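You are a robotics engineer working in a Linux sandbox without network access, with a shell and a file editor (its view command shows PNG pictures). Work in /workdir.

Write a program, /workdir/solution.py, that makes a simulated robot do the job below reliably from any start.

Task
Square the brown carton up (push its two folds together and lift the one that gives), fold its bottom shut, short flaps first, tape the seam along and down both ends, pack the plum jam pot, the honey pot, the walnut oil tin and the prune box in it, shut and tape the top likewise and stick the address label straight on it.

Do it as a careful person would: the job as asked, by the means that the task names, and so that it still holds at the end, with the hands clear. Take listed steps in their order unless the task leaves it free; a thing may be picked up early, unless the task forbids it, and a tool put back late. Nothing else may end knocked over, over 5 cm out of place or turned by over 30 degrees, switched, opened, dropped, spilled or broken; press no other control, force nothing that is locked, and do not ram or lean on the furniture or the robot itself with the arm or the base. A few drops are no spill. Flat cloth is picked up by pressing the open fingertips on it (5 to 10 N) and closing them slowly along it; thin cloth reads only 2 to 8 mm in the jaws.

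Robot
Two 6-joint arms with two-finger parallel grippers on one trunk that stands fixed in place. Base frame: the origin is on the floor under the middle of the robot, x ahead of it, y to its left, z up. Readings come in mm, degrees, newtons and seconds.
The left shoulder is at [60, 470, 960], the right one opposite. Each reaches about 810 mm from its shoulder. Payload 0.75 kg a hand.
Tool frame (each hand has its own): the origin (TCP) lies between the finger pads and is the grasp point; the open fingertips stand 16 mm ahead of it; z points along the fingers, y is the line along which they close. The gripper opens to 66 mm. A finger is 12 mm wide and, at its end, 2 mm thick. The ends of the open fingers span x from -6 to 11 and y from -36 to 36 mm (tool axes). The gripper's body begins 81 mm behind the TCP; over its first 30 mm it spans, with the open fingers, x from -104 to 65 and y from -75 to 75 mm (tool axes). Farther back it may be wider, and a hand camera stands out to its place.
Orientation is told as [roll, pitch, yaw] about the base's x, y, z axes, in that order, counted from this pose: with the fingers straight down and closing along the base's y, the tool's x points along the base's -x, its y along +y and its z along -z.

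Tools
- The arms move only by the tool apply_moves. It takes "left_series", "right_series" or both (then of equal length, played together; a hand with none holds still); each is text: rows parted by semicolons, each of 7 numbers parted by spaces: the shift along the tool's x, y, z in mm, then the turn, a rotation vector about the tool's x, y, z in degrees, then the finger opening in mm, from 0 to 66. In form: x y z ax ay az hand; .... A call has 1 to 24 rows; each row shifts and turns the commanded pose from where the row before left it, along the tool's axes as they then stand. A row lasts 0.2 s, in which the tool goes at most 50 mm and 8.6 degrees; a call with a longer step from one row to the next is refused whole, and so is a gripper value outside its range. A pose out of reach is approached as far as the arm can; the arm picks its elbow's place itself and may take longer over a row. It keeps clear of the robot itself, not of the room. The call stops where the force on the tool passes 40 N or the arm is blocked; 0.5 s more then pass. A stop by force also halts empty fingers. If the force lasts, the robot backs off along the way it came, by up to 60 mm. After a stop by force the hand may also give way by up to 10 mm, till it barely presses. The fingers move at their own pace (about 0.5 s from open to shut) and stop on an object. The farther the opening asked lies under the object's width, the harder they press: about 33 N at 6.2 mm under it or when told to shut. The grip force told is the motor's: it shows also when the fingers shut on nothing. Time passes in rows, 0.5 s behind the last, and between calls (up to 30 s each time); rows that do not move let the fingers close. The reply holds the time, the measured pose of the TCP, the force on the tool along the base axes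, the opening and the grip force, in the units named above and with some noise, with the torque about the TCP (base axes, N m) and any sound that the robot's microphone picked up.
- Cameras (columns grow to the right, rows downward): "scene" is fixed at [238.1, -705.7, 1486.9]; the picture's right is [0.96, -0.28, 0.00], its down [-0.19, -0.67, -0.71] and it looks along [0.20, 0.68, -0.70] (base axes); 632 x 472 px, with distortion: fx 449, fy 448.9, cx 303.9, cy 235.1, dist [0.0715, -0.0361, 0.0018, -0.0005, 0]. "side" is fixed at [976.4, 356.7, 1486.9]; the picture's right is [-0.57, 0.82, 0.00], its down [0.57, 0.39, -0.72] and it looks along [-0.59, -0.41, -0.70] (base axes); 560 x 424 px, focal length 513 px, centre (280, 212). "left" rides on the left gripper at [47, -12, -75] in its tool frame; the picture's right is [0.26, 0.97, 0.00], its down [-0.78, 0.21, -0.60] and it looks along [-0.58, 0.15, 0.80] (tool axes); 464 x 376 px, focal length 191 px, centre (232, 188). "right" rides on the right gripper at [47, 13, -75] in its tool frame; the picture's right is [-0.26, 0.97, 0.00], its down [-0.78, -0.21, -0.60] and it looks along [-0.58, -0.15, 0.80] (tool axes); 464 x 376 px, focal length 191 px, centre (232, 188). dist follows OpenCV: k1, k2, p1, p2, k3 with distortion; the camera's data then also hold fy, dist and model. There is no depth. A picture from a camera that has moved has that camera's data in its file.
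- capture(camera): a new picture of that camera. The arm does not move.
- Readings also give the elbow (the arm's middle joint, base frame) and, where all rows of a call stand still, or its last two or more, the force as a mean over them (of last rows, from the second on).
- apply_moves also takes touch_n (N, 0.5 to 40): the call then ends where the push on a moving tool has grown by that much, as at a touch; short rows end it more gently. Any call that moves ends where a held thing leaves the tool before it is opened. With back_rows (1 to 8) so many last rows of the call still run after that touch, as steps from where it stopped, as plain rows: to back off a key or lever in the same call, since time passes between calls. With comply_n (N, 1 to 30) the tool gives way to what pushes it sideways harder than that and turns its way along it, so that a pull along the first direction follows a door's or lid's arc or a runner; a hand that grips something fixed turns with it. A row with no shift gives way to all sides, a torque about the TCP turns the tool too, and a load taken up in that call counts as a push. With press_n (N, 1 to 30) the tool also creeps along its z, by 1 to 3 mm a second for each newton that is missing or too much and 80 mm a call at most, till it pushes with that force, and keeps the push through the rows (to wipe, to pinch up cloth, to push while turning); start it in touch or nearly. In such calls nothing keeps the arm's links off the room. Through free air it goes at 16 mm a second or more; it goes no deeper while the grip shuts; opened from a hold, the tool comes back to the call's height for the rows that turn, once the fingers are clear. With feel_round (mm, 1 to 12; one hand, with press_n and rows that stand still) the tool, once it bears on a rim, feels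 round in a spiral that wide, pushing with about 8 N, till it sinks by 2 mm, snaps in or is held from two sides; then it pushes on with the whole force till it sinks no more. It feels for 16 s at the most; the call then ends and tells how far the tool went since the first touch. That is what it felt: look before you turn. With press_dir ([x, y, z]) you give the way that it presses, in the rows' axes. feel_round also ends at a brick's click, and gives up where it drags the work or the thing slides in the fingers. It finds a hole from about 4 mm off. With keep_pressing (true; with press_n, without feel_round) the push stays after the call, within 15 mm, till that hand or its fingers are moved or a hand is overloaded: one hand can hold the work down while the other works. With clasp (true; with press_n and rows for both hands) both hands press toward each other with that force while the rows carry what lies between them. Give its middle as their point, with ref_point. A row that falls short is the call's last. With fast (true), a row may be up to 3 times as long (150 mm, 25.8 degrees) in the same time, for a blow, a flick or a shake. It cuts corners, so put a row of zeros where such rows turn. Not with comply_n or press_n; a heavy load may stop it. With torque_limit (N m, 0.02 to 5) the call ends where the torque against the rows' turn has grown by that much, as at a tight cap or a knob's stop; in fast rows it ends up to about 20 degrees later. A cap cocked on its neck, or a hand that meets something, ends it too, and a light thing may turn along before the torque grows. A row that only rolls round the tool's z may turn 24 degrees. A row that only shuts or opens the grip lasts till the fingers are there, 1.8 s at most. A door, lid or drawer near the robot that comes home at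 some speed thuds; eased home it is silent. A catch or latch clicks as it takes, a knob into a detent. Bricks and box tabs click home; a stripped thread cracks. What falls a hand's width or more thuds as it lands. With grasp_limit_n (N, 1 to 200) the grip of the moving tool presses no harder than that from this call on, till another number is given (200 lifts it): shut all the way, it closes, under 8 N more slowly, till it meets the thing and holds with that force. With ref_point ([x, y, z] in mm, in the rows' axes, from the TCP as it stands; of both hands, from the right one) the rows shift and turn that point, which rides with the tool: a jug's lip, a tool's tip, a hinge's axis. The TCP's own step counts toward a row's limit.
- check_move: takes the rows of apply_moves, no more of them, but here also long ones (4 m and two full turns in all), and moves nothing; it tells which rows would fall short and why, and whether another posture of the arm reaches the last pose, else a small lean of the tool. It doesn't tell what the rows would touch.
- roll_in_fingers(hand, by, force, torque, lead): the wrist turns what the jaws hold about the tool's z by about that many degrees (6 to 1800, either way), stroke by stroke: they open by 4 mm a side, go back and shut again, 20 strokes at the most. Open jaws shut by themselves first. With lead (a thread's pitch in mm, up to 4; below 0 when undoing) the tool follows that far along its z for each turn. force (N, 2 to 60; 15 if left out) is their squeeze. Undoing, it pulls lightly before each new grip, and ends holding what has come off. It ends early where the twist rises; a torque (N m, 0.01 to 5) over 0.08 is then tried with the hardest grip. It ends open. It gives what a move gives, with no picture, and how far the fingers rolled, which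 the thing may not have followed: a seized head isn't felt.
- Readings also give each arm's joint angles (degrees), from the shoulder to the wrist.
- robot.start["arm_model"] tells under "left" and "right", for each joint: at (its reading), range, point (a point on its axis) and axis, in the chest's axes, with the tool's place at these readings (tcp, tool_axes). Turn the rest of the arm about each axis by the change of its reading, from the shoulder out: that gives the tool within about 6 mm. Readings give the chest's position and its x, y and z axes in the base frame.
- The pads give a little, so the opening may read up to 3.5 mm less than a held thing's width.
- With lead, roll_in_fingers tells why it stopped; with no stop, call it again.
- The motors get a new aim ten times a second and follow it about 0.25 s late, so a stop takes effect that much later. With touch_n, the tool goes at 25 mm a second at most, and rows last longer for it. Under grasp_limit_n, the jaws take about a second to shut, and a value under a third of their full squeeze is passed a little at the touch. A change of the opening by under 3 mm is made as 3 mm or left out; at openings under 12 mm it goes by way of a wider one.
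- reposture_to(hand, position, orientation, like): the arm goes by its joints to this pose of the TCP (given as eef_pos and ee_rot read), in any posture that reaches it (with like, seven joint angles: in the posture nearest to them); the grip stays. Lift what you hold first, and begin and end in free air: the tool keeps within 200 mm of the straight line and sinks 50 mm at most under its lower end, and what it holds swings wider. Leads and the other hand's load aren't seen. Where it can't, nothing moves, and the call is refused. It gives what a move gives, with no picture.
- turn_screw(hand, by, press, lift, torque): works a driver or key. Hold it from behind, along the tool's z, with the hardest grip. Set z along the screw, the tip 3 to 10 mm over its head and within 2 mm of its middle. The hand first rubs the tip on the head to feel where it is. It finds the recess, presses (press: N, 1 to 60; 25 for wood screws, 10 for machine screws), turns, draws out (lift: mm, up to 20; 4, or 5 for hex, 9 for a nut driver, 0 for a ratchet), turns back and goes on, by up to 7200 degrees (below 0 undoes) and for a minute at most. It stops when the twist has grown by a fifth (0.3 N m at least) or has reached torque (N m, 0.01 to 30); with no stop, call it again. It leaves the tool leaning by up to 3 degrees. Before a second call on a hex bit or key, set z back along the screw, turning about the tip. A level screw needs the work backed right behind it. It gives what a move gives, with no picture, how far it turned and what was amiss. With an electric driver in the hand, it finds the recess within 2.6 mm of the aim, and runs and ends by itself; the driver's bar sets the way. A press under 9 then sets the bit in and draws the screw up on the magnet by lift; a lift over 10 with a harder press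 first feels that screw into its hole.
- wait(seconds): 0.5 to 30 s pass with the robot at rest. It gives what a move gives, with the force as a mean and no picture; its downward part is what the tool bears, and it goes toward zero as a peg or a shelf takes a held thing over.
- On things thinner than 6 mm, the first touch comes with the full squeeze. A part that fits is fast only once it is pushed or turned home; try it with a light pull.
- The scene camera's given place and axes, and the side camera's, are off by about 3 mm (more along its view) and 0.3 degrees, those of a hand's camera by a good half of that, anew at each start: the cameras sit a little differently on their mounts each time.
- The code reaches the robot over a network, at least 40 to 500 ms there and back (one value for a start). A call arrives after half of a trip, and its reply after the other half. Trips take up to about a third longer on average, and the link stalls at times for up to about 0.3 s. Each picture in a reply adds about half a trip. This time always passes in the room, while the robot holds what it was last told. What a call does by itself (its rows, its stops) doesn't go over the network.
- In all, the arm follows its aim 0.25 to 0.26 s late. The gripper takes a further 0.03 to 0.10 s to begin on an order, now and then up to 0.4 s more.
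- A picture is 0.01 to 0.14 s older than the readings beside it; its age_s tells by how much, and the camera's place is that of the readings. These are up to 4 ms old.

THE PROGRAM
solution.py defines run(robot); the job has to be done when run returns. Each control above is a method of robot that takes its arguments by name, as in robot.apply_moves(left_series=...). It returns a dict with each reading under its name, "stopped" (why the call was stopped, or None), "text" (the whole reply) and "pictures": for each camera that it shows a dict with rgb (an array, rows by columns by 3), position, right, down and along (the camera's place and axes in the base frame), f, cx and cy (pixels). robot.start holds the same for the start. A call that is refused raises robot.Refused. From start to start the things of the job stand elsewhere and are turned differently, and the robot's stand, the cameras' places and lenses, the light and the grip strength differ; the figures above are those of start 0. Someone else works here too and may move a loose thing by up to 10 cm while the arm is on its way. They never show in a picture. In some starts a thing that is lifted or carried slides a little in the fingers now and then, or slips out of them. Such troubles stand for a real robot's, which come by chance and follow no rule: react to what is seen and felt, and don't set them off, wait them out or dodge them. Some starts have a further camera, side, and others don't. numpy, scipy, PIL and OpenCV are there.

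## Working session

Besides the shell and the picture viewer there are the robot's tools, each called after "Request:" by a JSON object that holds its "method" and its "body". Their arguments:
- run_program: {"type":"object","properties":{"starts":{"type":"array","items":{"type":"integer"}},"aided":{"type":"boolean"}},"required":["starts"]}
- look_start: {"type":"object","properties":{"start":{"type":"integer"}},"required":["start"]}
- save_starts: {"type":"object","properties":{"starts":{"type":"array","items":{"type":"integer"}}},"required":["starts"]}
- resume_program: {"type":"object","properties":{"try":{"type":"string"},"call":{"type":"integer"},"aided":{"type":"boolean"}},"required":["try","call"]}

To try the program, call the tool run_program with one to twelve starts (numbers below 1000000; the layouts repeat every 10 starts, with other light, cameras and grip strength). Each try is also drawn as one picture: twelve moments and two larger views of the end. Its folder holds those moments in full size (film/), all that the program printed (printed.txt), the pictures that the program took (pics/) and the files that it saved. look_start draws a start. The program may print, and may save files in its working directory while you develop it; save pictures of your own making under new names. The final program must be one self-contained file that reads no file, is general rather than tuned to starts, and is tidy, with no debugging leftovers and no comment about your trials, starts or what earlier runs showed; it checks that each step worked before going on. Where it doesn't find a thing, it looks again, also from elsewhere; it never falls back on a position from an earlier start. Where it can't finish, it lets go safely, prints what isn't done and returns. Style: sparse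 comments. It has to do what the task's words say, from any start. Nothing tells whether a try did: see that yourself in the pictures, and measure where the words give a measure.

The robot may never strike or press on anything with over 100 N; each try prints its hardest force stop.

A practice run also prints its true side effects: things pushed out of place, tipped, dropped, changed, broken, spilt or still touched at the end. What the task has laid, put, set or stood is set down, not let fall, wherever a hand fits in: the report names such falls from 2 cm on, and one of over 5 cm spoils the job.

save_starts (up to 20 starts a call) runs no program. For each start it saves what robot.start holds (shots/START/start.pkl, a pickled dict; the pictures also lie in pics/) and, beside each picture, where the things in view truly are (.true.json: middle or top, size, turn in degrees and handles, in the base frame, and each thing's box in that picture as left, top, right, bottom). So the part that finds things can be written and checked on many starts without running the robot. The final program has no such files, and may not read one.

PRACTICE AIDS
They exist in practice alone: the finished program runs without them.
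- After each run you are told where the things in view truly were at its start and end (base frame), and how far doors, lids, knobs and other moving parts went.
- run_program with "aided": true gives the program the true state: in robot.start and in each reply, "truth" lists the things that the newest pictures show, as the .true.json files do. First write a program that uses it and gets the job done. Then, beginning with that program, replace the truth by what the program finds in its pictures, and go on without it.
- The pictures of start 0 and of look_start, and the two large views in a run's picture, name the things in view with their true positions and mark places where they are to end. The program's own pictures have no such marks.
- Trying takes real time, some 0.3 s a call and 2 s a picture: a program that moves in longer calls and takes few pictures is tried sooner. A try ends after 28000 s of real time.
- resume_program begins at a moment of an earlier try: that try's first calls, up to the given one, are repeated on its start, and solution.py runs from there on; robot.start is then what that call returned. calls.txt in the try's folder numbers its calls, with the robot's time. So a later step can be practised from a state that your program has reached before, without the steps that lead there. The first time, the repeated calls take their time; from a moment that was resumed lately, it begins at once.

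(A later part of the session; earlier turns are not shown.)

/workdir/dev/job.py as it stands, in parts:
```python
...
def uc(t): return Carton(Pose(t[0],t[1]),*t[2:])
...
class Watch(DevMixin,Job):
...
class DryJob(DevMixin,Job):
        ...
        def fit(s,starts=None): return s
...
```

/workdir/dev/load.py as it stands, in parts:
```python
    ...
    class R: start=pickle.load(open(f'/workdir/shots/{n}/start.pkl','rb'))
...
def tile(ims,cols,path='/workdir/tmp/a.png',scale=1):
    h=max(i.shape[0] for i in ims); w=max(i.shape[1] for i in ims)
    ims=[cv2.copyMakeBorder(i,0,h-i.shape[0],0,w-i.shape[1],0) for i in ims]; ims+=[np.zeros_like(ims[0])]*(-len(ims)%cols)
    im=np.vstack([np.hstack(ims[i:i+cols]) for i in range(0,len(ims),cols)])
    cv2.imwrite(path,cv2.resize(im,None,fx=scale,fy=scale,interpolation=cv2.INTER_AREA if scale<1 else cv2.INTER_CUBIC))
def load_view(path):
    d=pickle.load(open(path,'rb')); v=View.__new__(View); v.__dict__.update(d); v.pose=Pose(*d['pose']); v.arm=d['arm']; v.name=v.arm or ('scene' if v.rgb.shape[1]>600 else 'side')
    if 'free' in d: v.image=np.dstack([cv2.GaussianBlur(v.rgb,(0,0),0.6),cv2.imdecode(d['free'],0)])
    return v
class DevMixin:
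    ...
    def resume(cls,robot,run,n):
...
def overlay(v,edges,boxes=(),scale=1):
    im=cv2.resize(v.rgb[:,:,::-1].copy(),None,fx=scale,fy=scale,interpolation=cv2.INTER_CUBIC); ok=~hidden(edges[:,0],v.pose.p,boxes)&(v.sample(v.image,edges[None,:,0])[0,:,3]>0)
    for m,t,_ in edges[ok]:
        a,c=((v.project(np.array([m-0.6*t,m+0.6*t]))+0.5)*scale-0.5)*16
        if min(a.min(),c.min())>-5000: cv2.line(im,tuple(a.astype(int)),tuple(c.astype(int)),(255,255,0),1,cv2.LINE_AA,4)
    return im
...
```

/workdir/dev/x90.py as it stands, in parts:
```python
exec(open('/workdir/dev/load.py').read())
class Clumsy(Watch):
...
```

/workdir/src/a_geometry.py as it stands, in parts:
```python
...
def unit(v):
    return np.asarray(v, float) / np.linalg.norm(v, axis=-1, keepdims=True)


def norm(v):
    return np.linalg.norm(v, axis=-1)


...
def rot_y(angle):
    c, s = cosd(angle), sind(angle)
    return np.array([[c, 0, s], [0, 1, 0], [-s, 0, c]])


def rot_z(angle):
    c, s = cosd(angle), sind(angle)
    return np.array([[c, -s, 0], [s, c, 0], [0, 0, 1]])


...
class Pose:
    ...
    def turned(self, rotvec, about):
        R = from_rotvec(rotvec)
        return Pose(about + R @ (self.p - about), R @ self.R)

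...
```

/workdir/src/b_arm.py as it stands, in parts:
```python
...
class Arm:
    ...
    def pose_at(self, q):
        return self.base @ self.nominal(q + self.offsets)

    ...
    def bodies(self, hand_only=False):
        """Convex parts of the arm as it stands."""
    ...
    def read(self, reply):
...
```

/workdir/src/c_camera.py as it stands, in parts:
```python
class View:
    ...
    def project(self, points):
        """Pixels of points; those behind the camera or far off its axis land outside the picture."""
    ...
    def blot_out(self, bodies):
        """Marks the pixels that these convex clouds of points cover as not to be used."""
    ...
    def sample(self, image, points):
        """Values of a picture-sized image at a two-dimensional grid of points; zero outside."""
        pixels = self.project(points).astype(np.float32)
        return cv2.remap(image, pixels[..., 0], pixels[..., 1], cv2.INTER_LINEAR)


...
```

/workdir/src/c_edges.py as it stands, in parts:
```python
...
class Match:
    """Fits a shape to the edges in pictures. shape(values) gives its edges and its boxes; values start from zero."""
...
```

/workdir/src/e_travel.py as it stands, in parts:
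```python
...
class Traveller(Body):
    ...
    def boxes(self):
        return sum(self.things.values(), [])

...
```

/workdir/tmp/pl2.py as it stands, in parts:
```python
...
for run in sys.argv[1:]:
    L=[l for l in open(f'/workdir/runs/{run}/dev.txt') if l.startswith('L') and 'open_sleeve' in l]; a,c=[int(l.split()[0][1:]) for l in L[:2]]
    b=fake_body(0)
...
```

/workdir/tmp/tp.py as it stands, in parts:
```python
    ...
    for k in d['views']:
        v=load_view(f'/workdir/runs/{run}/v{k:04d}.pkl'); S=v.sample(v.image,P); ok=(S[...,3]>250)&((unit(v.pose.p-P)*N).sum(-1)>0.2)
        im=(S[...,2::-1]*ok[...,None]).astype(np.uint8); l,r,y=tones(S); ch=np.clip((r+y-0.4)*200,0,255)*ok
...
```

```bash
cd /workdir; cat dev/load.py; cat src/c_camera.py
```

```text
import glob as _g
for _f in sorted(_g.glob('/workdir/src/*.py')): exec(compile(open(_f).read(),_f,'exec'))
import pickle,os,json,time,sys
np.set_printoptions(precision=1,suppress=True,linewidth=200)
def fake_body(n):
    class R: start=pickle.load(open(f'/workdir/shots/{n}/start.pkl','rb'))
    return Body(R)
def set_cal(arms,values):
    for arm,own in zip(arms,values.reshape(2,18)):
        arm.offsets, arm.mount = own[:6], Pose.small(own[12:]); arm.base = Pose(arm.shoulder) @ Pose.small(own[6:12]) @ Pose(-arm.shoulder); arm.pose=arm.pose_at(arm.q)
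def ortho(v,z,x0,x1,y0,y1,s,grid=50):
    xs=np.arange(x1,x0,-1/s); ys=np.arange(y1,y0,-1/s)
    P=np.stack([*np.meshgrid(xs,ys,indexing='ij'),np.full((len(xs),len(ys)),z)],-1); uv=v.project(P).astype(np.float32)
    im=cv2.remap(v.rgb[:,:,::-1].copy(),uv[...,0],uv[...,1],cv2.INTER_CUBIC)
    if grid:
        for x in range(int(np.ceil(x0/grid)*grid),int(x1),grid):
            cv2.line(im,(0,int((x1-x)*s)),(im.shape[1],int((x1-x)*s)),(255,255,0),1); cv2.putText(im,str(x),(2,int((x1-x)*s)-2),0,0.4,(255,255,255))
        for y in range(int(np.ceil(y0/grid)*grid),int(y1),grid):
            cv2.line(im,(int((y1-y)*s),0),(int((y1-y)*s),im.shape[0]),(255,255,0),1); cv2.putText(im,str(y),(int((y1-y)*s)+2,12),0,0.4,(255,255,255))
    return im
def tile(ims,cols,path='/workdir/tmp/a.png',scale=1):
    h=max(i.shape[0] for i in ims); w=max(i.shape[1] for i in ims)
    ims=[cv2.copyMakeBorder(i,0,h-i.shape[0],0,w-i.shape[1],0) for i in ims]; ims+=[np.zeros_like(ims[0])]*(-len(ims)%cols)
    im=np.vstack([np.hstack(ims[i:i+cols]) for i in range(0,len(ims),cols)])
    cv2.imwrite(path,cv2.resize(im,None,fx=scale,fy=scale,interpolation=cv2.INTER_AREA if scale<1 else cv2.INTER_CUBIC))
def load_view(path):
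    d=pickle.load(open(path,'rb')); v=View.__new__(View); v.__dict__.update(d); v.pose=Pose(*d['pose']); v.arm=d['arm']; v.name=v.arm or ('scene' if v.rgb.shape[1]>600 else 'side')
    if 'free' in d: v.image=np.dstack([cv2.GaussianBlur(v.rgb,(0,0),0.6),cv2.imdecode(d['free'],0)])
    return v
class DevMixin:
    """call counting, marks, truth, saved views"""
    n=0; truth={}
    def call(s,control,**k):
        r=super().call(control,**k); s.n+=1; s.last=r; s.last_control=control
        if r.get('truth'): s.truth={t['name'].replace('brown carton','c'):t for t in r['truth']}
        if control!='capture':
            pickle.dump((s.n,r['t'],bool(r.get('stopped')),[(a.q,a.aim_q,a.force,np.array(r.get(a.name+'_torque',[0,0,0])),a.width) for a in s.arms]),open('log.pkl','ab'))
            extra=[l for l in r['text'].split('\n') if l.strip() and not l.startswith(('t:','left_','right_','chest')) and 'joints allow' not in l and 'stops so far' not in l]
            if extra or r.get('stopped'): print('  >>',s.n,str(r.get('stopped'))[:70],[e[:110] for e in extra if not e.startswith('stopped')])
        return r
    def mark(s,tag=''):
        if s.last_control=='capture': s.call('wait',seconds=0.5)
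        def flat(o):
            if isinstance(o,Pose): return ('#P',o.p,o.R)
            if isinstance(o,Arm): return ('#A',o.name)
            if isinstance(o,Thing): return ('#K',*next((n,i) for n in THINGS for i,k in enumerate(GOODS.get(n,[THINGS[n]])) if k is o))
            if isinstance(o,dict): return {flat(k):flat(v) for k,v in o.items()}
            if isinstance(o,list): return [flat(v) for v in o]
            if type(o).__name__ in globals() and hasattr(o,'__dict__') and not isinstance(o,type): return ('#O',type(o).__name__,flat(o.__dict__))
            if isinstance(o,tuple): return ('#T',tuple(flat(v) for v in o))
            return o
        st=flat({k:v for k,v in s.__dict__.items() if k not in('robot','last','arms','left','right','pictures') and k[0]!='_'}); arms=[flat(a.__dict__) for a in s.arms]
        pickle.dump((st,arms),open(f'state_{s.n}.pkl','wb')); print('MARK',tag,s.n)
    @classmethod
    def resume(cls,robot,run,n):
        s=cls.__new__(cls); st,arms=pickle.load(open(f'/workdir/runs/{run}/state_{n}.pkl','rb'))
        s.arms=[Arm.__new__(Arm),Arm.__new__(Arm)]; s.left,s.right=s.arms
        def un(o):
            if isinstance(o,tuple):
                if o[0]=='#P': return Pose(o[1],o[2])
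                if o[0]=='#K': return GOODS.get(o[1],[THINGS[o[1]]])[o[2]]
                if o[0]=='#A': return s.arms[o[1]=='right']
                if o[0]=='#T': return tuple(un(v) for v in o[1])
                if o[0]=='#O': x=globals()[o[1]].__new__(globals()[o[1]]); x.__dict__.update(un(o[2])); return x
            if isinstance(o,dict): return {un(k):un(v) for k,v in o.items()}
            if isinstance(o,list): return [un(v) for v in o]
            return o
        for a,d in zip(s.arms,arms): a.__dict__.update(un(d))
        s.__dict__.update(un(st)); s.robot=robot
        for a in s.arms:
            if not hasattr(a,'sent'): a.sent=a.aim_nominal; a.push=np.zeros(3); a.push_at=TIP
            if not hasattr(a,'lag'): a.lag=np.zeros(3)
            if not hasattr(a,'slip'): a.slip=np.zeros(6)
            if not hasattr(a,'load'): a.load=np.zeros((0,3))
            if not hasattr(a,'adrift'): a.adrift=False
        if not hasattr(s,'kinds'): s.kinds=dict(THINGS); s.contents=[]
        if not hasattr(s,'things'): s.things={'goods':[(Pose((450,310,770)),vec(130,100,32))],'gun':[(Pose((677,211,769)),vec(63,154,29))],'feeder':[(Pose((445,-340,778)),vec(80,60,38))]}
        if robot is not None: s.last=robot.start
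        return s
    def pic(s,cam,tag=None):
        name=cam if isinstance(cam,str) else cam.name
        return s.view(name)
    def keep(s,v,tag=None):
        pickle.dump(dict(free=cv2.imencode('.png',v.image[...,3])[1],q=getattr(v,'q',None),on_tool=v.arm and (v.on_tool.p,v.on_tool.R),qs=[a.q for a in s.arms],rgb=v.rgb,lens=v.lens,dist=v.dist,pose=(v.pose.p,v.pose.R),arm=v.arm and v.arm.name,truth=s.truth,tools=[(a.pose.p,a.pose.R,a.width) for a in s.arms]),open(f'v{s.n:04d}{"_"+tag if tag else ""}.pkl','wb'))
    def show(s,tag='',*names):
        o=[''.join(w[0] for w in n.split()[1:])+f"={t['now']:.0f}" for n,t in s.truth.items() if 'now' in t]
        c=s.truth.get('c'); print(tag,s.n,(c['centre'],c['yaw'],c['tilt']) if c else '',' '.join(o),*[(t['centre'],t['yaw'],t['tilt']) for n,t in s.truth.items() if any(k in n for k in names)])
    def snap(s,tag='',guess=None,cams=('scene',)):
        t={}
        for c in cams: s.pic(c); t.update(s.truth)
        s.truth=t
        if type(s.robot).__name__=='Fake': s.c=guess or s.c; s.things['carton']=s.c.boxes(); return s.c
        s.c=true_carton(t,guess or s.c); s.things['carton']=s.c.boxes(); print(tag,s.n,desc(s.c)); return s.c
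    def st(s,a,tag=''): print(' ',tag,a.name[0],a.pose.p,'e',a.pose.p-a.aim.p,'de',to_rotvec(a.pose.R@a.aim.R.T),'f',a.force,'w',a.width,'q',a.q.round().astype(int))
    def goto(s,a,pose,flip=False):
        q=[q for q in a.solutions(pose) if (q[4]<0)==flip]
        if not q: raise Failure(f'no posture {pose.p}')
        s.swing(a,q[0])
class Dev(DevMixin,Traveller):
    @classmethod
    def fresh(cls,robot,n):
        s=cls(robot); set_cal(s.arms,pickle.load(open(f'/workdir/dev/cal{n}.pkl','rb')))
        dx,dy,dw={3:(2,-6,-0.6),14:(5.5,0.5,0.3)}[n]; g=(Pose((473+dx,-40+dy,0),rot_z(dw))@Pose((-473,40,0))).inv
        for a in s.arms: a.base=g@a.base; a.pose=a.pose_at(a.q)
        return s
def tip(p,R): return Pose.placing(TIP,np.asarray(p,float),R)
def cam_aim(a,pos,target,down):
    cam=Pose(vec(47,-12,-75),axes(vec(-.58,.15,.8),x=vec(.26,.97,0))) if a.name=='left' else Pose(vec(47,13,-75),axes(vec(-.58,-.15,.8),x=vec(-.26,.97,0)))
    return Pose(pos,axes(np.asarray(target,float)-pos,y=np.asarray(down,float)))@cam.inv
def gunpose(p,az,beta):
    t=heading(az); return Pose(p,np.column_stack([cosd(beta)*t+sind(beta)*Z,-sind(beta)*t+cosd(beta)*Z,np.cross(t,Z)]))
def look_pose(a,pos,target,down=Z,off=18):
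    P=cam_aim(a,pos,target,down); right=unit(np.cross(down,np.asarray(target,float)-pos))
    return P.turned(-off*right,np.asarray(pos,float))
def rate(a,poses):
    o=[]
    for q in a.solutions(poses[0]):
        p=a.track(dense(poses),q)
        if p is not None: o.append((round(min(a.margin(x) for x in p)),round(min(abs(x[4]) for x in p)),bool(q[4]<0),p))
    return o
def gap(a,qa,ga,c,qc,gc):
    from scipy.spatial.distance import cdist
    (A,ra),(B,rb)=a.shell(qa,ga),c.shell(qc,gc); return (cdist(A,B)-ra[:,None]-rb).min()
def read_log(run):
    o=[]; f=open(_g.glob(f'/workdir/runs/{run}*/log.pkl')[0],'rb')
    while True:
        try: o.append(pickle.load(f))
        except EOFError: return o
def jac(a,q):
    P=a.nominal(q); J=[]
    for e in np.eye(6):
        Q=a.nominal(q+0.01*e); J.append(np.r_[(Q.p-P.p)/1000/np.radians(0.01),to_rotvec(Q.R@P.R.T)/0.01])
    return np.array(J).T
def true_carton(truth,guess):
    """fit the model to the listed parts"""
    obs=[]; folds=dict(guess.folds); sh=guess.shear
    for n,t in truth.items():
        w=n.split()
        if w[0]!='c' or len(w)==2: continue
        if len(w)==1: obs.append((lambda c:c.wall('front').p,t['centre']))
        elif w[2]=='wall': obs.append((lambda c,s=w[1]:c.wall(s).p,t['centre'])); sh=t['now'] if w[1]!='back' else 180-t['now']
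        else:
            e=TOP if w[2]=='top' else BOTTOM; folds[w[1],e]=t['now']
            obs.append((lambda c,s=w[1],e=e:c.hinge(s,e).p,t['pivot'])); obs.append((lambda c,s=w[1],e=e:c.flap(s,e)@vec(0,0,38),t['centre']))
    mk=lambda x:Carton(guess.pose@Pose.small(x),sh,folds)
    r=least_squares(lambda x:np.concatenate([f(mk(x))-p for f,p in obs]+[1e-3*x]),np.zeros(6))
    if np.abs(r.fun).max()>2.5: print('  truth fit',np.abs(r.fun).max().round(1))
    return mk(r.x)
def desc(c):
    P=c.pose; return f"p{P.p} az{P.yaw:.1f} up{P.R[:,2].round(2).tolist()} sh{c.shear:.0f} "+' '.join(f"{s[0]}{'t' if e>0 else 'b'}={v:.0f}" for (s,e),v in c.folds.items() if abs(v)>2)
def lying(x,y,yaw=0,shear=2): 
    c=Carton(Pose(R=axes(X,x=Y)),shear); return c.but(Pose((x,y,742),rot_z(yaw))@Pose(-c.wall('front').p)@c.pose)
def upright(x,y,az,shear=90,folds=None,end=BOTTOM,gap=0): return Carton(Pose((x,y,0),rot_z(az)@rot_x(180*(end==BOTTOM))),shear,folds).resting(gap)
GUNPTS=np.vstack([block((-12,170),(0,30),(-29,29),step=25),block((174,294),(23,43),(-20,20),step=25)]+[vec(103,60,0)+50*heading(a)+Z*z for a in range(0,360,30) for z in (-25,25)])
def true_gun(t,guess):
    t=t['red tape gun']
    def f(x):
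        G=guess@Pose.small(x); r=[G@vec(140,50.5,0)-t['centre'],(np.degrees(np.arccos(np.clip(-G.R[2,2],-1,1)))-t['tilt'])*np.ones(1),1e-2*x]
        if abs(G.R[2,0])<0.93: r.append(cosd(np.degrees(np.arcsin(G.R[2,0])))*wrap(G.yaw-180-t['yaw'])*np.ones(1))
        else: r.append(np.zeros(1))
        if 'handles' in t: r.append(G@vec(234,33.5,0)-t['handles'][0])
        return np.concatenate(r)
    return guess@Pose.small(least_squares(f,np.zeros(6)).x)

def load_survey(run):
    """body with calibration, live views, merged truth"""
    n=int(run.split('start')[1]); b=fake_body(n if n<20 else 0); vs=[]; T={}
    set_cal(b.arms,pickle.load(open(f'/workdir/runs/{run}/cal.pkl','rb')))
    for p in sorted(_g.glob(f'/workdir/runs/{run}/v*.pkl')):
        d=pickle.load(open(p,'rb')); v=View.__new__(View); v.rgb,v.lens,v.dist=d['rgb'],d['lens'],d['dist']; v.arm={'left':b.left,'right':b.right}.get(d['arm']); v.tag=p[:-4].split('_')[-1]; v.truth=d['truth']
        v.name=d['arm'] or ('scene' if v.rgb.shape[1]>600 else 'side'); v.qs=d['qs']; v.widths=[t[2] for t in d['tools']]
        if v.arm: v.q=d['q']; v.on_tool=Pose(*d['on_tool'])
        else: v.told=Pose(*d['pose'])
        v.locate(); vs.append(v); T.update(d['truth'])
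    return b,vs,T
def prep(b,v):
    for a,q,w in zip(b.arms,v.qs,v.widths): a.q=q; a.pose=a.pose_at(q); a.width=w
    v.blot_out([p for a in b.arms for p in a.bodies(a is v.arm)])
def overlay(v,edges,boxes=(),scale=1):
    im=cv2.resize(v.rgb[:,:,::-1].copy(),None,fx=scale,fy=scale,interpolation=cv2.INTER_CUBIC); ok=~hidden(edges[:,0],v.pose.p,boxes)&(v.sample(v.image,edges[None,:,0])[0,:,3]>0)
    for m,t,_ in edges[ok]:
        a,c=((v.project(np.array([m-0.6*t,m+0.6*t]))+0.5)*scale-0.5)*16
        if min(a.min(),c.min())>-5000: cv2.line(im,tuple(a.astype(int)),tuple(c.astype(int)),(255,255,0),1,cv2.LINE_AA,4)
    return im
exec(compile(open('/workdir/dev/job.py').read(),'/workdir/dev/job.py','exec'))
class View:
    """A picture with its lens and place. The place of a hand's picture follows the arm's calibration."""

    def __init__(self, picture, arm=None):
        self.rgb, self.arm = np.ascontiguousarray(picture['rgb'][:, :, :3], np.uint8), arm
        self.lens = np.array([[picture['f'], 0, picture['cx']], [0, picture.get('fy', picture['f']), picture['cy']], [0, 0, 1]])
        self.dist = np.array(picture.get('dist', np.zeros(5)), float)
        self.told = Pose(picture['position'], axes(picture['along'], x=picture['right']))
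        if arm:
            self.q, self.on_tool = arm.q.copy(), arm.reading.inv @ self.told
        self.locate()

    def locate(self):
        self.pose = self.arm.pose_at(self.q) @ self.arm.mount @ self.on_tool if self.arm else self.told

    def project(self, points):
        """Pixels of points; those behind the camera or far off its axis land outside the picture."""
        local = self.pose.inv @ points
        depth = local[..., 2]
        seen = depth > (0.3 if self.arm else 0.6) * norm(local)
        x, y = (local[..., k] / np.where(seen, depth, 1) for k in (0, 1))
        if self.dist.any():
            k1, k2, p1, p2, k3 = self.dist
            r2 = x * x + y * y
            gain = 1 + r2 * (k1 + r2 * (k2 + r2 * k3))
            x, y = x * gain + 2 * p1 * x * y + p2 * (r2 + 2 * x * x), y * gain + p1 * (r2 + 2 * y * y) + 2 * p2 * x * y
        pixels = np.stack([x, y], -1) * self.lens.diagonal()[:2] + self.lens[:2, 2]
        return np.where(seen[..., None], pixels, -1000.0)

    def blot_out(self, bodies):
        """Marks the pixels that these convex clouds of points cover as not to be used."""
        free = np.full(self.rgb.shape[:2], 255, np.uint8)
        for points in bodies:
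            local = self.pose.inv @ points
            if local[:, 2].max() > 10:
                pixels = local[:, :2] / np.maximum(local[:, 2:], 5) * self.lens[0, 0] + self.lens[:2, 2]
                cv2.fillConvexPoly(free, cv2.convexHull(pixels.astype(np.int32)), 0)
        self.image = np.dstack([cv2.GaussianBlur(self.rgb, (0, 0), 0.6), cv2.erode(free, np.ones((7, 7)))])

    def sample(self, image, points):
        """Values of a picture-sized image at a two-dimensional grid of points; zero outside."""
        pixels = self.project(points).astype(np.float32)
        return cv2.remap(image, pixels[..., 0], pixels[..., 1], cv2.INTER_LINEAR)


def finger_mask(views):
    """The pixels of a hand's camera that its own open fingers leave free."""
    dark = np.percentile([view.rgb.max(2) for view in views], 80, axis=0)
    dark = dark < 0.5 * np.percentile(dark, 80)
    return 1 - cv2.dilate(dark.astype(np.uint8), np.ones((7, 7)))


def features(view, free):
    """SIFT features of the picture as if it looked straight down: rays (camera axes), descriptors, angles."""
    focal, half = 240, 400
    down = lambda u, v: np.stack([(half - v) / focal, (half - u) / focal, -np.ones_like(u, float)], -1)
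    points = view.pose.p + down(*np.meshgrid(np.arange(2 * half), np.arange(2 * half)))
    grey = (255 * (cv2.cvtColor(view.rgb, cv2.COLOR_RGB2GRAY) / 255) ** 0.7).astype(np.uint8)
    mask = cv2.erode(view.sample(free, points), np.ones((7, 7)))
    left, top, width, height = cv2.boundingRect(mask)
    used = np.s_[top:top + height + 1, left:left + width + 1]
    keys, words = cv2.SIFT_create(1500, contrastThreshold=0.012).detectAndCompute(view.sample(grey, points[used]), mask[used])
    if len(keys) < 2:
        return np.zeros((2, 3)) + Z, np.zeros((2, 128), np.float32), np.zeros(2)
    rays = unit(down(*((np.array([key.pt for key in keys]) + (left, top)).T - 0.25)))
    return rays @ view.pose.R, np.sqrt(words / words.sum(1, keepdims=True)), np.array([key.angle for key in keys], np.float32)


def match_views(views, found):
    """Index pairs of views and the rays of the features that they share."""
    matches = []
    for i, j in itertools.combinations(range(len(views)), 2):
        (rays_i, words_i, angles_i), (rays_j, words_j, angles_j) = found[i], found[j]
        baseline = views[j].pose.p - views[i].pose.p
        if norm(baseline) < 30:
            continue
        likeness = words_i @ words_j.T
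        likeness[np.abs(np.abs(angles_i[:, None] - angles_j) - 180) < 155] = 0
        rows, best = np.arange(len(rays_i)), likeness.argmax(1)
        top, mutual = likeness[rows, best], likeness.argmax(0)[best] == rows
        likeness[rows, best] = 0
        normals = unit(np.cross(baseline, rays_i @ views[i].pose.R.T))
        off_plane = np.abs((normals * (rays_j[best] @ views[j].pose.R.T)).sum(1))
        good = mutual & (1 - top < 0.56 * (1 - likeness.max(1))) & (off_plane < 0.25)
        if good.sum() >= 6:
            matches.append(np.c_[np.tile([i, j], (good.sum(), 1)), rays_i[good], rays_j[best[good]]])
    if not matches:
        raise Failure('the hand cameras show nothing to calibrate the arms on')
    matches = np.vstack(matches)
    return matches[:, 0].astype(int), matches[:, 1].astype(int), matches[:, 2:5], matches[:, 5:]


class Calibration:
    """Joint offsets, arm bases and camera mounts from features that the hands' pictures share."""
    SPREAD = np.tile([1, 0.6, 0.6, 4, 4, 5, 4, 4, 4, 0.3, 0.3, 0.3, 1.5, 1.5, 1.5, 0.2, 0.2, 0.2], 2)

    def __init__(self, arms, views):
        self.arms, self.views = arms, views
        for arm in arms:
            arm.free = finger_mask([view for view in views if view.arm is arm])
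        self.i, self.j, self.rays_i, self.rays_j = match_views(views, [features(view, view.arm.free) for view in views])

    def apply(self, values):
        for arm, own in zip(self.arms, values.reshape(2, 18)):
            arm.offsets, arm.mount = own[:6], Pose.small(own[12:])
            arm.base = Pose(arm.shoulder) @ Pose.small(own[6:12]) @ Pose(-arm.shoulder)
        for view in self.views:
            view.locate()
        return np.array([view.pose.p for view in self.views]), np.array([view.pose.R for view in self.views])

    def rays(self, values):
        places, turns = self.apply(values)
        a, b = np.einsum('nij,nj->ni', turns[self.i], self.rays_i), np.einsum('nij,nj->ni', turns[self.j], self.rays_j)
        return places[self.i], places[self.j] - places[self.i], a, b

    def errors(self, values):
        _, baseline, a, b = self.rays(values)
        return (baseline * np.cross(a, b)).sum(1) / np.hypot(norm(np.cross(baseline, a)), norm(np.cross(baseline, b)))

    def solve(self):
        values = np.zeros(36)
        for scale in (0.08, 0.05, 0.03, 0.02, 0.012, 0.008, 0.005, 0.003, 0.002, 0.002, 0.002, 0.002):
            errors = self.errors(values)
            slopes = np.column_stack([(self.errors(values + 0.01 * step) - errors) / 0.01 for step in np.eye(36)])
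            weights = 1 / (1 + (errors / scale) ** 2) ** 2 / max(2 * scale, 0.004) ** 2
            normal = (slopes.T * weights) @ slopes + np.diag(self.SPREAD ** -2.0)
            values = values - np.linalg.solve(normal, (slopes.T * weights) @ errors + values / self.SPREAD ** 2)
        self.values, self.good = values, np.abs(self.errors(values)) < 0.003
        self.covariance = np.linalg.inv(normal)
        return self.good.mean()

    def points(self):
        place, baseline, a, b = self.rays(self.values)
        normal = np.cross(a, b)
        depth = (np.cross(baseline, b) * normal).sum(1) / (normal * normal).sum(1)
        return (place + a * depth[:, None])[self.good & (depth > 0) & (norm(normal) > 0.15)]
```

```bash
cd /workdir; cat > tmp/holds.py <<'E'
import glob,re,sys,numpy as np
np.set_printoptions(precision=1,suppress=True,linewidth=200)
for f in sorted(sum((glob.glob(f'/workdir/runs/{r}_start*/dev.txt') for r in sys.argv[1:]),[]),key=lambda f:f.split('/')[-2][-1]):
    E=[]
    for l in open(f):
        m=re.match(r'H(\d+) (\S+) \[(.*?)\] g(\S+) w(\S+) roller\[(.*?)\](?: TRUE \[(.*?)\] \[(.*?)\] roller\[(.*?)\])?',l)
        if m and m[7] and float(m[5])<22.2 and m[2].endswith((':98',':105',':97',':104')):
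            v=lambda s:np.array([float(x) for x in s.split()])
            E.append(np.r_[v(m[3])-v(m[7]),float(m[4])-v(m[8])[1],v(m[6])-v(m[9]),v(m[7]),v(m[6])[1],v(m[9])[1]])
    if E: e=np.mean(E,0); print(f.split('/')[-2],'dp',e[:3],'dg',e[3].round(1),'droller',e[4:7],'truehold',e[7:10],'v believed/true',e[10:])
E
python tmp/holds.py 088 090
```

```text
088_start60 dp [-0.  -0.2  1.1] dg 1.3 droller [2.6 5.6 0.2] truehold [183.9  32.8  -0. ] v believed/true [ 2.5 -3.2]
088_start70 dp [-0.4 -1.1  0.7] dg 1.2 droller [2.5 4.4 0.8] truehold [184.6  34.1   0.1] v believed/true [ 1.9 -2.5]
090_start70 dp [-0.2 -0.3 -0.7] dg 1.4 droller [3.8 3.7 0.5] truehold [185.5  33.6   4.1] v believed/true [4.2 0.4]
088_start61 dp [-0.1 -0.6  1.4] dg 0.8 droller [2.7 3.5 0.2] truehold [182.4  33.   -0.3] v believed/true [ 1.  -2.5]
090_start61 dp [ 0.3 -1.4  0.2] dg 0.8 droller [ 2.2  2.6 -0.1] truehold [184.9  34.5   4. ] v believed/true [ 1.3 -1.3]
088_start62 dp [-0.5 -1.7  1.5] dg 1.1 droller [2.6 4.4 0.8] truehold [183.8  34.9  -0.5] v believed/true [ 3.1 -1.3]
088_start72 dp [-0.7 -1.4  2.2] dg 1.2 droller [0.2 7.4 1.1] truehold [182.4  34.    0.6] v believed/true [ 6.1 -1.4]
090_start72 dp [ 1.5 -0.6  0.3] dg 0.6 droller [ 2.6  1.4 -1.6] truehold [184.1  33.4  -0.2] v believed/true [ 0.5 -0.9]
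088_start63 dp [ 1.6 -0.6  1.4] dg 1.2 droller [ 2.6  4.6 -1.2] truehold [183.1  33.4  -0.4] v believed/true [ 2.3 -2.3]
090_start73 dp [-0.3 -1.9  1.4] dg 1.3 droller [1.3 5.5 0.4] truehold [184.1  34.2  -1.6] v believed/true [ 1.3 -4.2]
090_start63 dp [-0.3 -1.   1.7] dg 1.4 droller [2.8 5.9 0.2] truehold [184.   34.4  -0.7] v believed/true [ 2.6 -3.4]
088_start64 dp [ 1.6 -0.8 -1. ] dg 1.1 droller [ 0.3  2.5 -1.2] truehold [181.7  34.2   2.8] v believed/true [8.2 5.8]
090_start64 dp [ 0.8 -0.3 -0.1] dg 1.2 droller [ 2.5  4.2 -1.7] truehold [184.8  33.7   1.2] v believed/true [ 2.6 -1.7]
088_start65 dp [ 1.4  0.1 -0.7] dg 1.2 droller [ 3.6  2.  -1.8] truehold [184.7  33.1   1.5] v believed/true [2. 0.]
090_start75 dp [ 0.8 -0.4 -1.3] dg 1.0 droller [ 3.5  0.8 -1. ] truehold [189.7  34.    6. ] v believed/true [2.2 1.4]
090_start65 dp [0.2 1.3 2. ] dg 1.1 droller [ 5.5  5.3 -1. ] truehold [186.7  31.8  -0.7] v believed/true [ 3.6 -1.7]
088_start66 dp [-0.7 -0.8  1.2] dg 1.2 droller [1.2 5.8 0.8] truehold [185.   33.2  -0.9] v believed/true [ 1.  -4.8]
088_start67 dp [-0.7 -1.8  0.6] dg 0.5 droller [2.6 1.9 0.9] truehold [186.7  34.3   1.7] v believed/true [ 1.2 -0.7]
090_start67 dp [-1.5 -2.1  3.9] dg 1.6 droller [1.4 9.  1.6] truehold [185.3  34.   -3.8] v believed/true [ 0. -9.]
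090_start77 dp [-2.4 -1.5  4.5] dg 2.6 droller [ 2.2 13.8  2.4] truehold [190.2  34.6  -1.9] v believed/true [  0.7 -13.1]
090_start68 dp [-0.2 -3.3  1.5] dg 0.3 droller [0.6 2.  0.8] truehold [184.7  36.2   0.2] v believed/true [14.2 12.2]
088_start69 dp [-1.  -0.3  0.8] dg 1.1 droller [1.9 3.7 1.1] truehold [183.3  32.9   0. ] v believed/true [ 0.7 -3. ]
090_start69 dp [-1.  -0.   1.1] dg 1.2 droller [2.9 5.5 0.8] truehold [184.5  33.1  -0.6] v believed/true [ 1.5 -4.1]
```

```bash
cd /workdir; cat > tmp/walls.py <<'E'
# rectified pictures of the end walls and the top at each TAPED check
exec(open('/workdir/dev/load.py').read())
import re
rows=[]
for a in sys.argv[1:]:
    run,k=a.split('/'); txt=open(f'runs/{run}/dev.txt').read()
    n=[int(x) for x in re.findall(r'TAPED(\d+)',txt)][int(k)]
    f=[f for f in sorted(_g.glob(f'runs/{run}/look*.pkl')) if int(f[-8:-4])<=n][-1]; d=pickle.load(open(f,'rb')); c=uc(d['true'] or d['fit'])
    top=Pose(c.pose.p+HEIGHT/2*Z,rot_z(c.pose.yaw)); vs=[load_view(f'runs/{run}/v{k:04d}.pkl') for k in d['views']]
    s=1.4; g=lambda a,b:np.arange(a,b,1/s)
    def best(P,nrm):
        sc=[(v.sample(v.image,P)[...,3]>250).mean()*max(0,unit(v.pose.p-P.mean((0,1)))@nrm)**.5*(v.lens[0,0]/norm(v.pose.p-P.mean((0,1))))**.5 for v in vs]
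        v=vs[int(np.argmax(sc))]; return v.sample(v.rgb,P)[...,::-1]
    V,U=np.meshgrid(g(-80,80),g(-113,113),indexing='ij'); T=best(top@np.stack([U,-V,0*U+2],-1),Z)
    V,H=np.meshgrid(g(-80,80),g(-105,0),indexing='ij'); N=best(top@np.stack([0*H-113.5,-V,H],-1),-top.R[:,0]); F=best(top@np.stack([0*H+113.5,-V,H[:,::-1]],-1),top.R[:,0])
    im=np.ascontiguousarray(np.hstack([N,T,F])); im=np.clip(im*(150/np.median(im[...,2])),0,255).astype(np.uint8); cv2.putText(im,a.replace('_start','/'),(3,14),0,0.5,(255,255,0)); im[int(80*s),::6]=(255,255,0); rows.append(im)
tile(rows,2)
E
python tmp/walls.py 088_start62/1 090_start68/1 090_start63/1 090_start65/1 090_start67/1 090_start73/1 090_start61/0 090_start61/1 090_start77/0 090_start77/1
```

```text
(no output)
```

View /workdir/tmp/a.png

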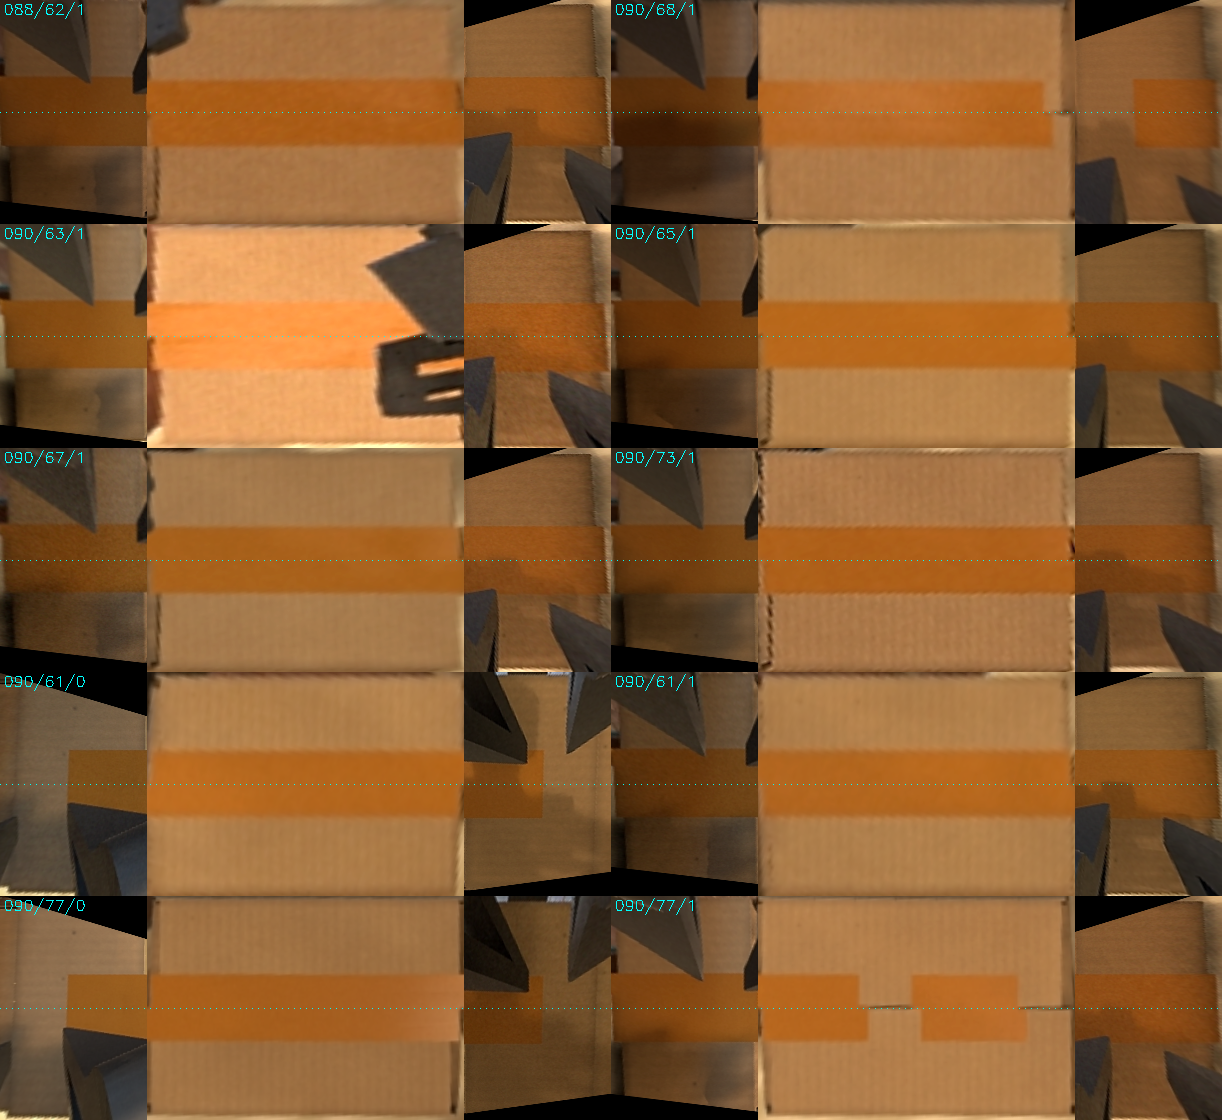

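```bash
cd /workdir
cat > tmp/gfit.py <<'E'
exec(open('/workdir/dev/load.py').read())
import re
V=lambda s:np.array([float(x) for x in s.split()])
ims=[];E=[]
for f in sorted(_g.glob('runs/090_start*/dev.txt')+_g.glob('runs/088_start6[0-35-9]/dev.txt')):
    run=f.split('/')[1]; b=None
    for m in re.finditer(r'H(\d+) tape_far_end:105 \[(.*?)\] g(\S+) w(\S+) roller\[(.*?)\] TRUE \[(.*?)\] \[(.*?)\] roller\[(.*?)\]',open(f).read()):
        n=int(m[1]); d=pickle.load(open(f'runs/{run}/look{n-1:04d}.pkl','rb'))
        if b is None: b=Watch.resume(None,run,int(sorted(_g.glob(f'runs/{run}/state_*.pkl'))[0].split('_')[-1][:-4]))
        c=uc(d['fit']); ct=uc(d['true'])
        if norm(c.pose.p-ct.pose.p)>10: continue
        top=Pose(c.pose.p+HEIGHT/2*Z,rot_z(c.pose.yaw)); vs=[]
        for k in d['views']:
            v=load_view(f'runs/{run}/v{k:04d}.pkl'); 
            for a,q,t in zip(b.arms,v.qs,v.tools): a.q=q; a.pose=a.pose_at(q); a.width=t[2]
            v.blot_out([p for a in b.arms for p in a.bodies(a.name==v.arm)]); vs.append(v)
        hold=Pose(V(m[2]),rot_y(float(m[3]))@rot_z(180)); gun=b.left.pose@hold.inv
        def moved(x): return gun.turned(top.R@vec(x[0],-x[1],0)*57.3/185,b.left.pose.p)+top.R@vec(0,x[3],x[2])
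        def shape(x): e,bx=THINGS['tape gun'].at(moved(x)); return e,bx+c.boxes()
        o=[]
        for names in (('scene','side'),('scene',),('side',),('scene','side','right')):
            M=Match([v for v in vs if v.name in names],shape,(4,3,2,2),slack=1).fit()
            o.append(((top.inv@moved(M.values).p)[1]-V(m[8])[1],M.quality,M.support))
            if len(names)==2 and len(ims)<12:
                for v in vs[:2]:
                    im=overlay(v,*shape(M.values),scale=2); p=np.clip(v.project(gun@vec(100,40,0))*2,150,np.array(im.shape[1::-1])-150).astype(int); ims.append(im[p[1]-150:p[1]+150,p[0]-150:p[0]+150])
        e=V(m[5])[1]-V(m[8])[1]; E.append([e]+[x[0] for x in o])
        print(run,n,f'old{e:5.1f}',' | '.join(f'{a:5.1f} q{q:.2f} n{s:.0f}' for a,q,s in o))
print(np.mean(E,0),np.std(E,0)); tile(ims,4)
E
python tmp/gfit.py
```

```text
088_start60 389 old  2.6  -0.6 q0.56 n39 |   0.0 q0.61 n19 |   1.9 q0.50 n21 |  -1.1 q0.59 n48
088_start60 840 old  4.4   2.0 q0.57 n45 |   3.3 q0.61 n24 |   3.3 q0.49 n21 |   2.2 q0.59 n53
088_start61 384 old  2.8   3.4 q0.48 n38 |   3.9 q0.48 n18 |   2.8 q0.43 n18 |   0.0 q0.50 n43
088_start62 385 old  5.7   1.4 q0.67 n49 |   0.1 q0.55 n21 |   2.4 q0.69 n26 |   1.9 q0.67 n57
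088_start62 779 old  5.8   2.3 q0.65 n52 |   3.3 q0.57 n25 |   2.6 q0.69 n28 |   2.8 q0.66 n58
088_start63 388 old  3.4   1.7 q0.72 n50 |   3.0 q0.70 n26 |   2.0 q0.69 n25 |   1.6 q0.70 n59
088_start65 388 old  2.4   0.5 q0.54 n37 |   3.7 q0.55 n17 |  -0.2 q0.52 n20 |   2.2 q0.53 n42
088_start66 392 old  4.5   0.2 q0.54 n28 |   1.9 q0.61 n26 |   3.4 q0.14 n2 |   0.2 q0.56 n33
088_start66 791 old  6.2  -0.0 q0.70 n34 |   2.4 q0.65 n26 |   0.5 q0.59 n7 |   0.1 q0.69 n39
088_start67 389 old  2.3   2.5 q0.62 n39 |   2.1 q0.64 n24 |   2.0 q0.53 n15 |   2.9 q0.61 n46
088_start69 390 old  3.4   1.8 q0.75 n69 |   3.1 q0.58 n10 |   0.7 q0.77 n59 |   0.9 q0.76 n74
090_start61 385 old  2.9   4.4 q0.49 n37 |   5.1 q0.47 n18 |   3.5 q0.46 n19 |   2.7 q0.51 n43
090_start61 807 old  1.8   3.9 q0.58 n44 |   2.4 q0.60 n22 |   2.0 q0.49 n20 |   4.0 q0.57 n46
090_start63 386 old  7.1   3.5 q0.76 n53 |   7.2 q0.75 n29 |   3.7 q0.68 n25 |   3.6 q0.74 n61
090_start63 787 old  6.0   2.6 q0.71 n44 |   3.4 q0.70 n24 |   2.2 q0.70 n21 |   1.8 q0.69 n51
090_start64 389 old  1.0   3.8 q0.71 n56 |   7.8 q0.67 n27 |   3.3 q0.74 n30 |   3.0 q0.69 n64
090_start65 389 old  2.9   0.1 q0.54 n38 |   4.2 q0.54 n18 |   0.1 q0.47 n18 |   2.0 q0.52 n41
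090_start65 787 old  7.1   0.4 q0.58 n46 |   4.7 q0.57 n24 |   0.4 q0.54 n20 |   0.4 q0.57 n49
090_start67 389 old  6.4   2.4 q0.59 n43 |   1.5 q0.70 n29 |   3.3 q0.51 n16 |   1.7 q0.63 n52
090_start67 792 old  6.0   3.5 q0.60 n46 |   3.3 q0.61 n31 |   2.9 q0.57 n14 |   4.0 q0.63 n54
090_start68 389 old  1.7  -1.0 q0.71 n72 |   1.3 q0.49 n15 |  -0.5 q0.78 n58 |  -1.1 q0.71 n78
090_start69 392 old  4.4   0.9 q0.76 n70 |   2.9 q0.60 n10 |   0.6 q0.78 n61 |   0.0 q0.76 n76
090_start69 790 old  3.7   0.6 q0.69 n60 |   3.2 q0.38 n6 |   0.8 q0.74 n55 |   0.8 q0.67 n66
090_start70 387 old  4.0   2.8 q0.56 n47 |   1.8 q0.66 n30 |   4.7 q0.43 n17 |   2.2 q0.56 n54
090_start70 829 old  2.6   2.2 q0.59 n40 |   2.2 q0.68 n23 |   2.8 q0.42 n16 |   2.7 q0.60 n47
090_start72 387 old  0.1   0.9 q0.71 n56 |   4.4 q0.62 n25 |   1.1 q0.71 n29 |   1.4 q0.70 n66
090_start72 858 old  4.2   1.1 q0.67 n42 |   2.8 q0.62 n26 |   1.3 q0.61 n15 |   1.7 q0.66 n49
090_start73 387 old  5.0   2.4 q0.69 n47 |   5.4 q0.67 n21 |   0.7 q0.62 n24 |   1.2 q0.68 n51
090_start73 791 old  4.4   2.5 q0.69 n51 |   3.7 q0.70 n23 |   2.9 q0.64 n28 |   2.8 q0.67 n56
090_start75 385 old  0.9   1.6 q0.51 n36 |   3.9 q0.37 n15 |   1.7 q0.60 n21 |   3.2 q0.52 n43
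090_start77 389 old  6.5   2.4 q0.71 n74 |   2.1 q0.78 n56 |   3.5 q0.50 n18 |   1.9 q0.70 n80
090_start77 786 old 17.6   3.6 q0.73 n70 |   5.1 q0.80 n53 |   3.9 q0.49 n17 |   3.2 q0.73 n76
[4.4 1.9 3.3 2.1 1.8] [3.  1.4 1.7 1.3 1.3]
```

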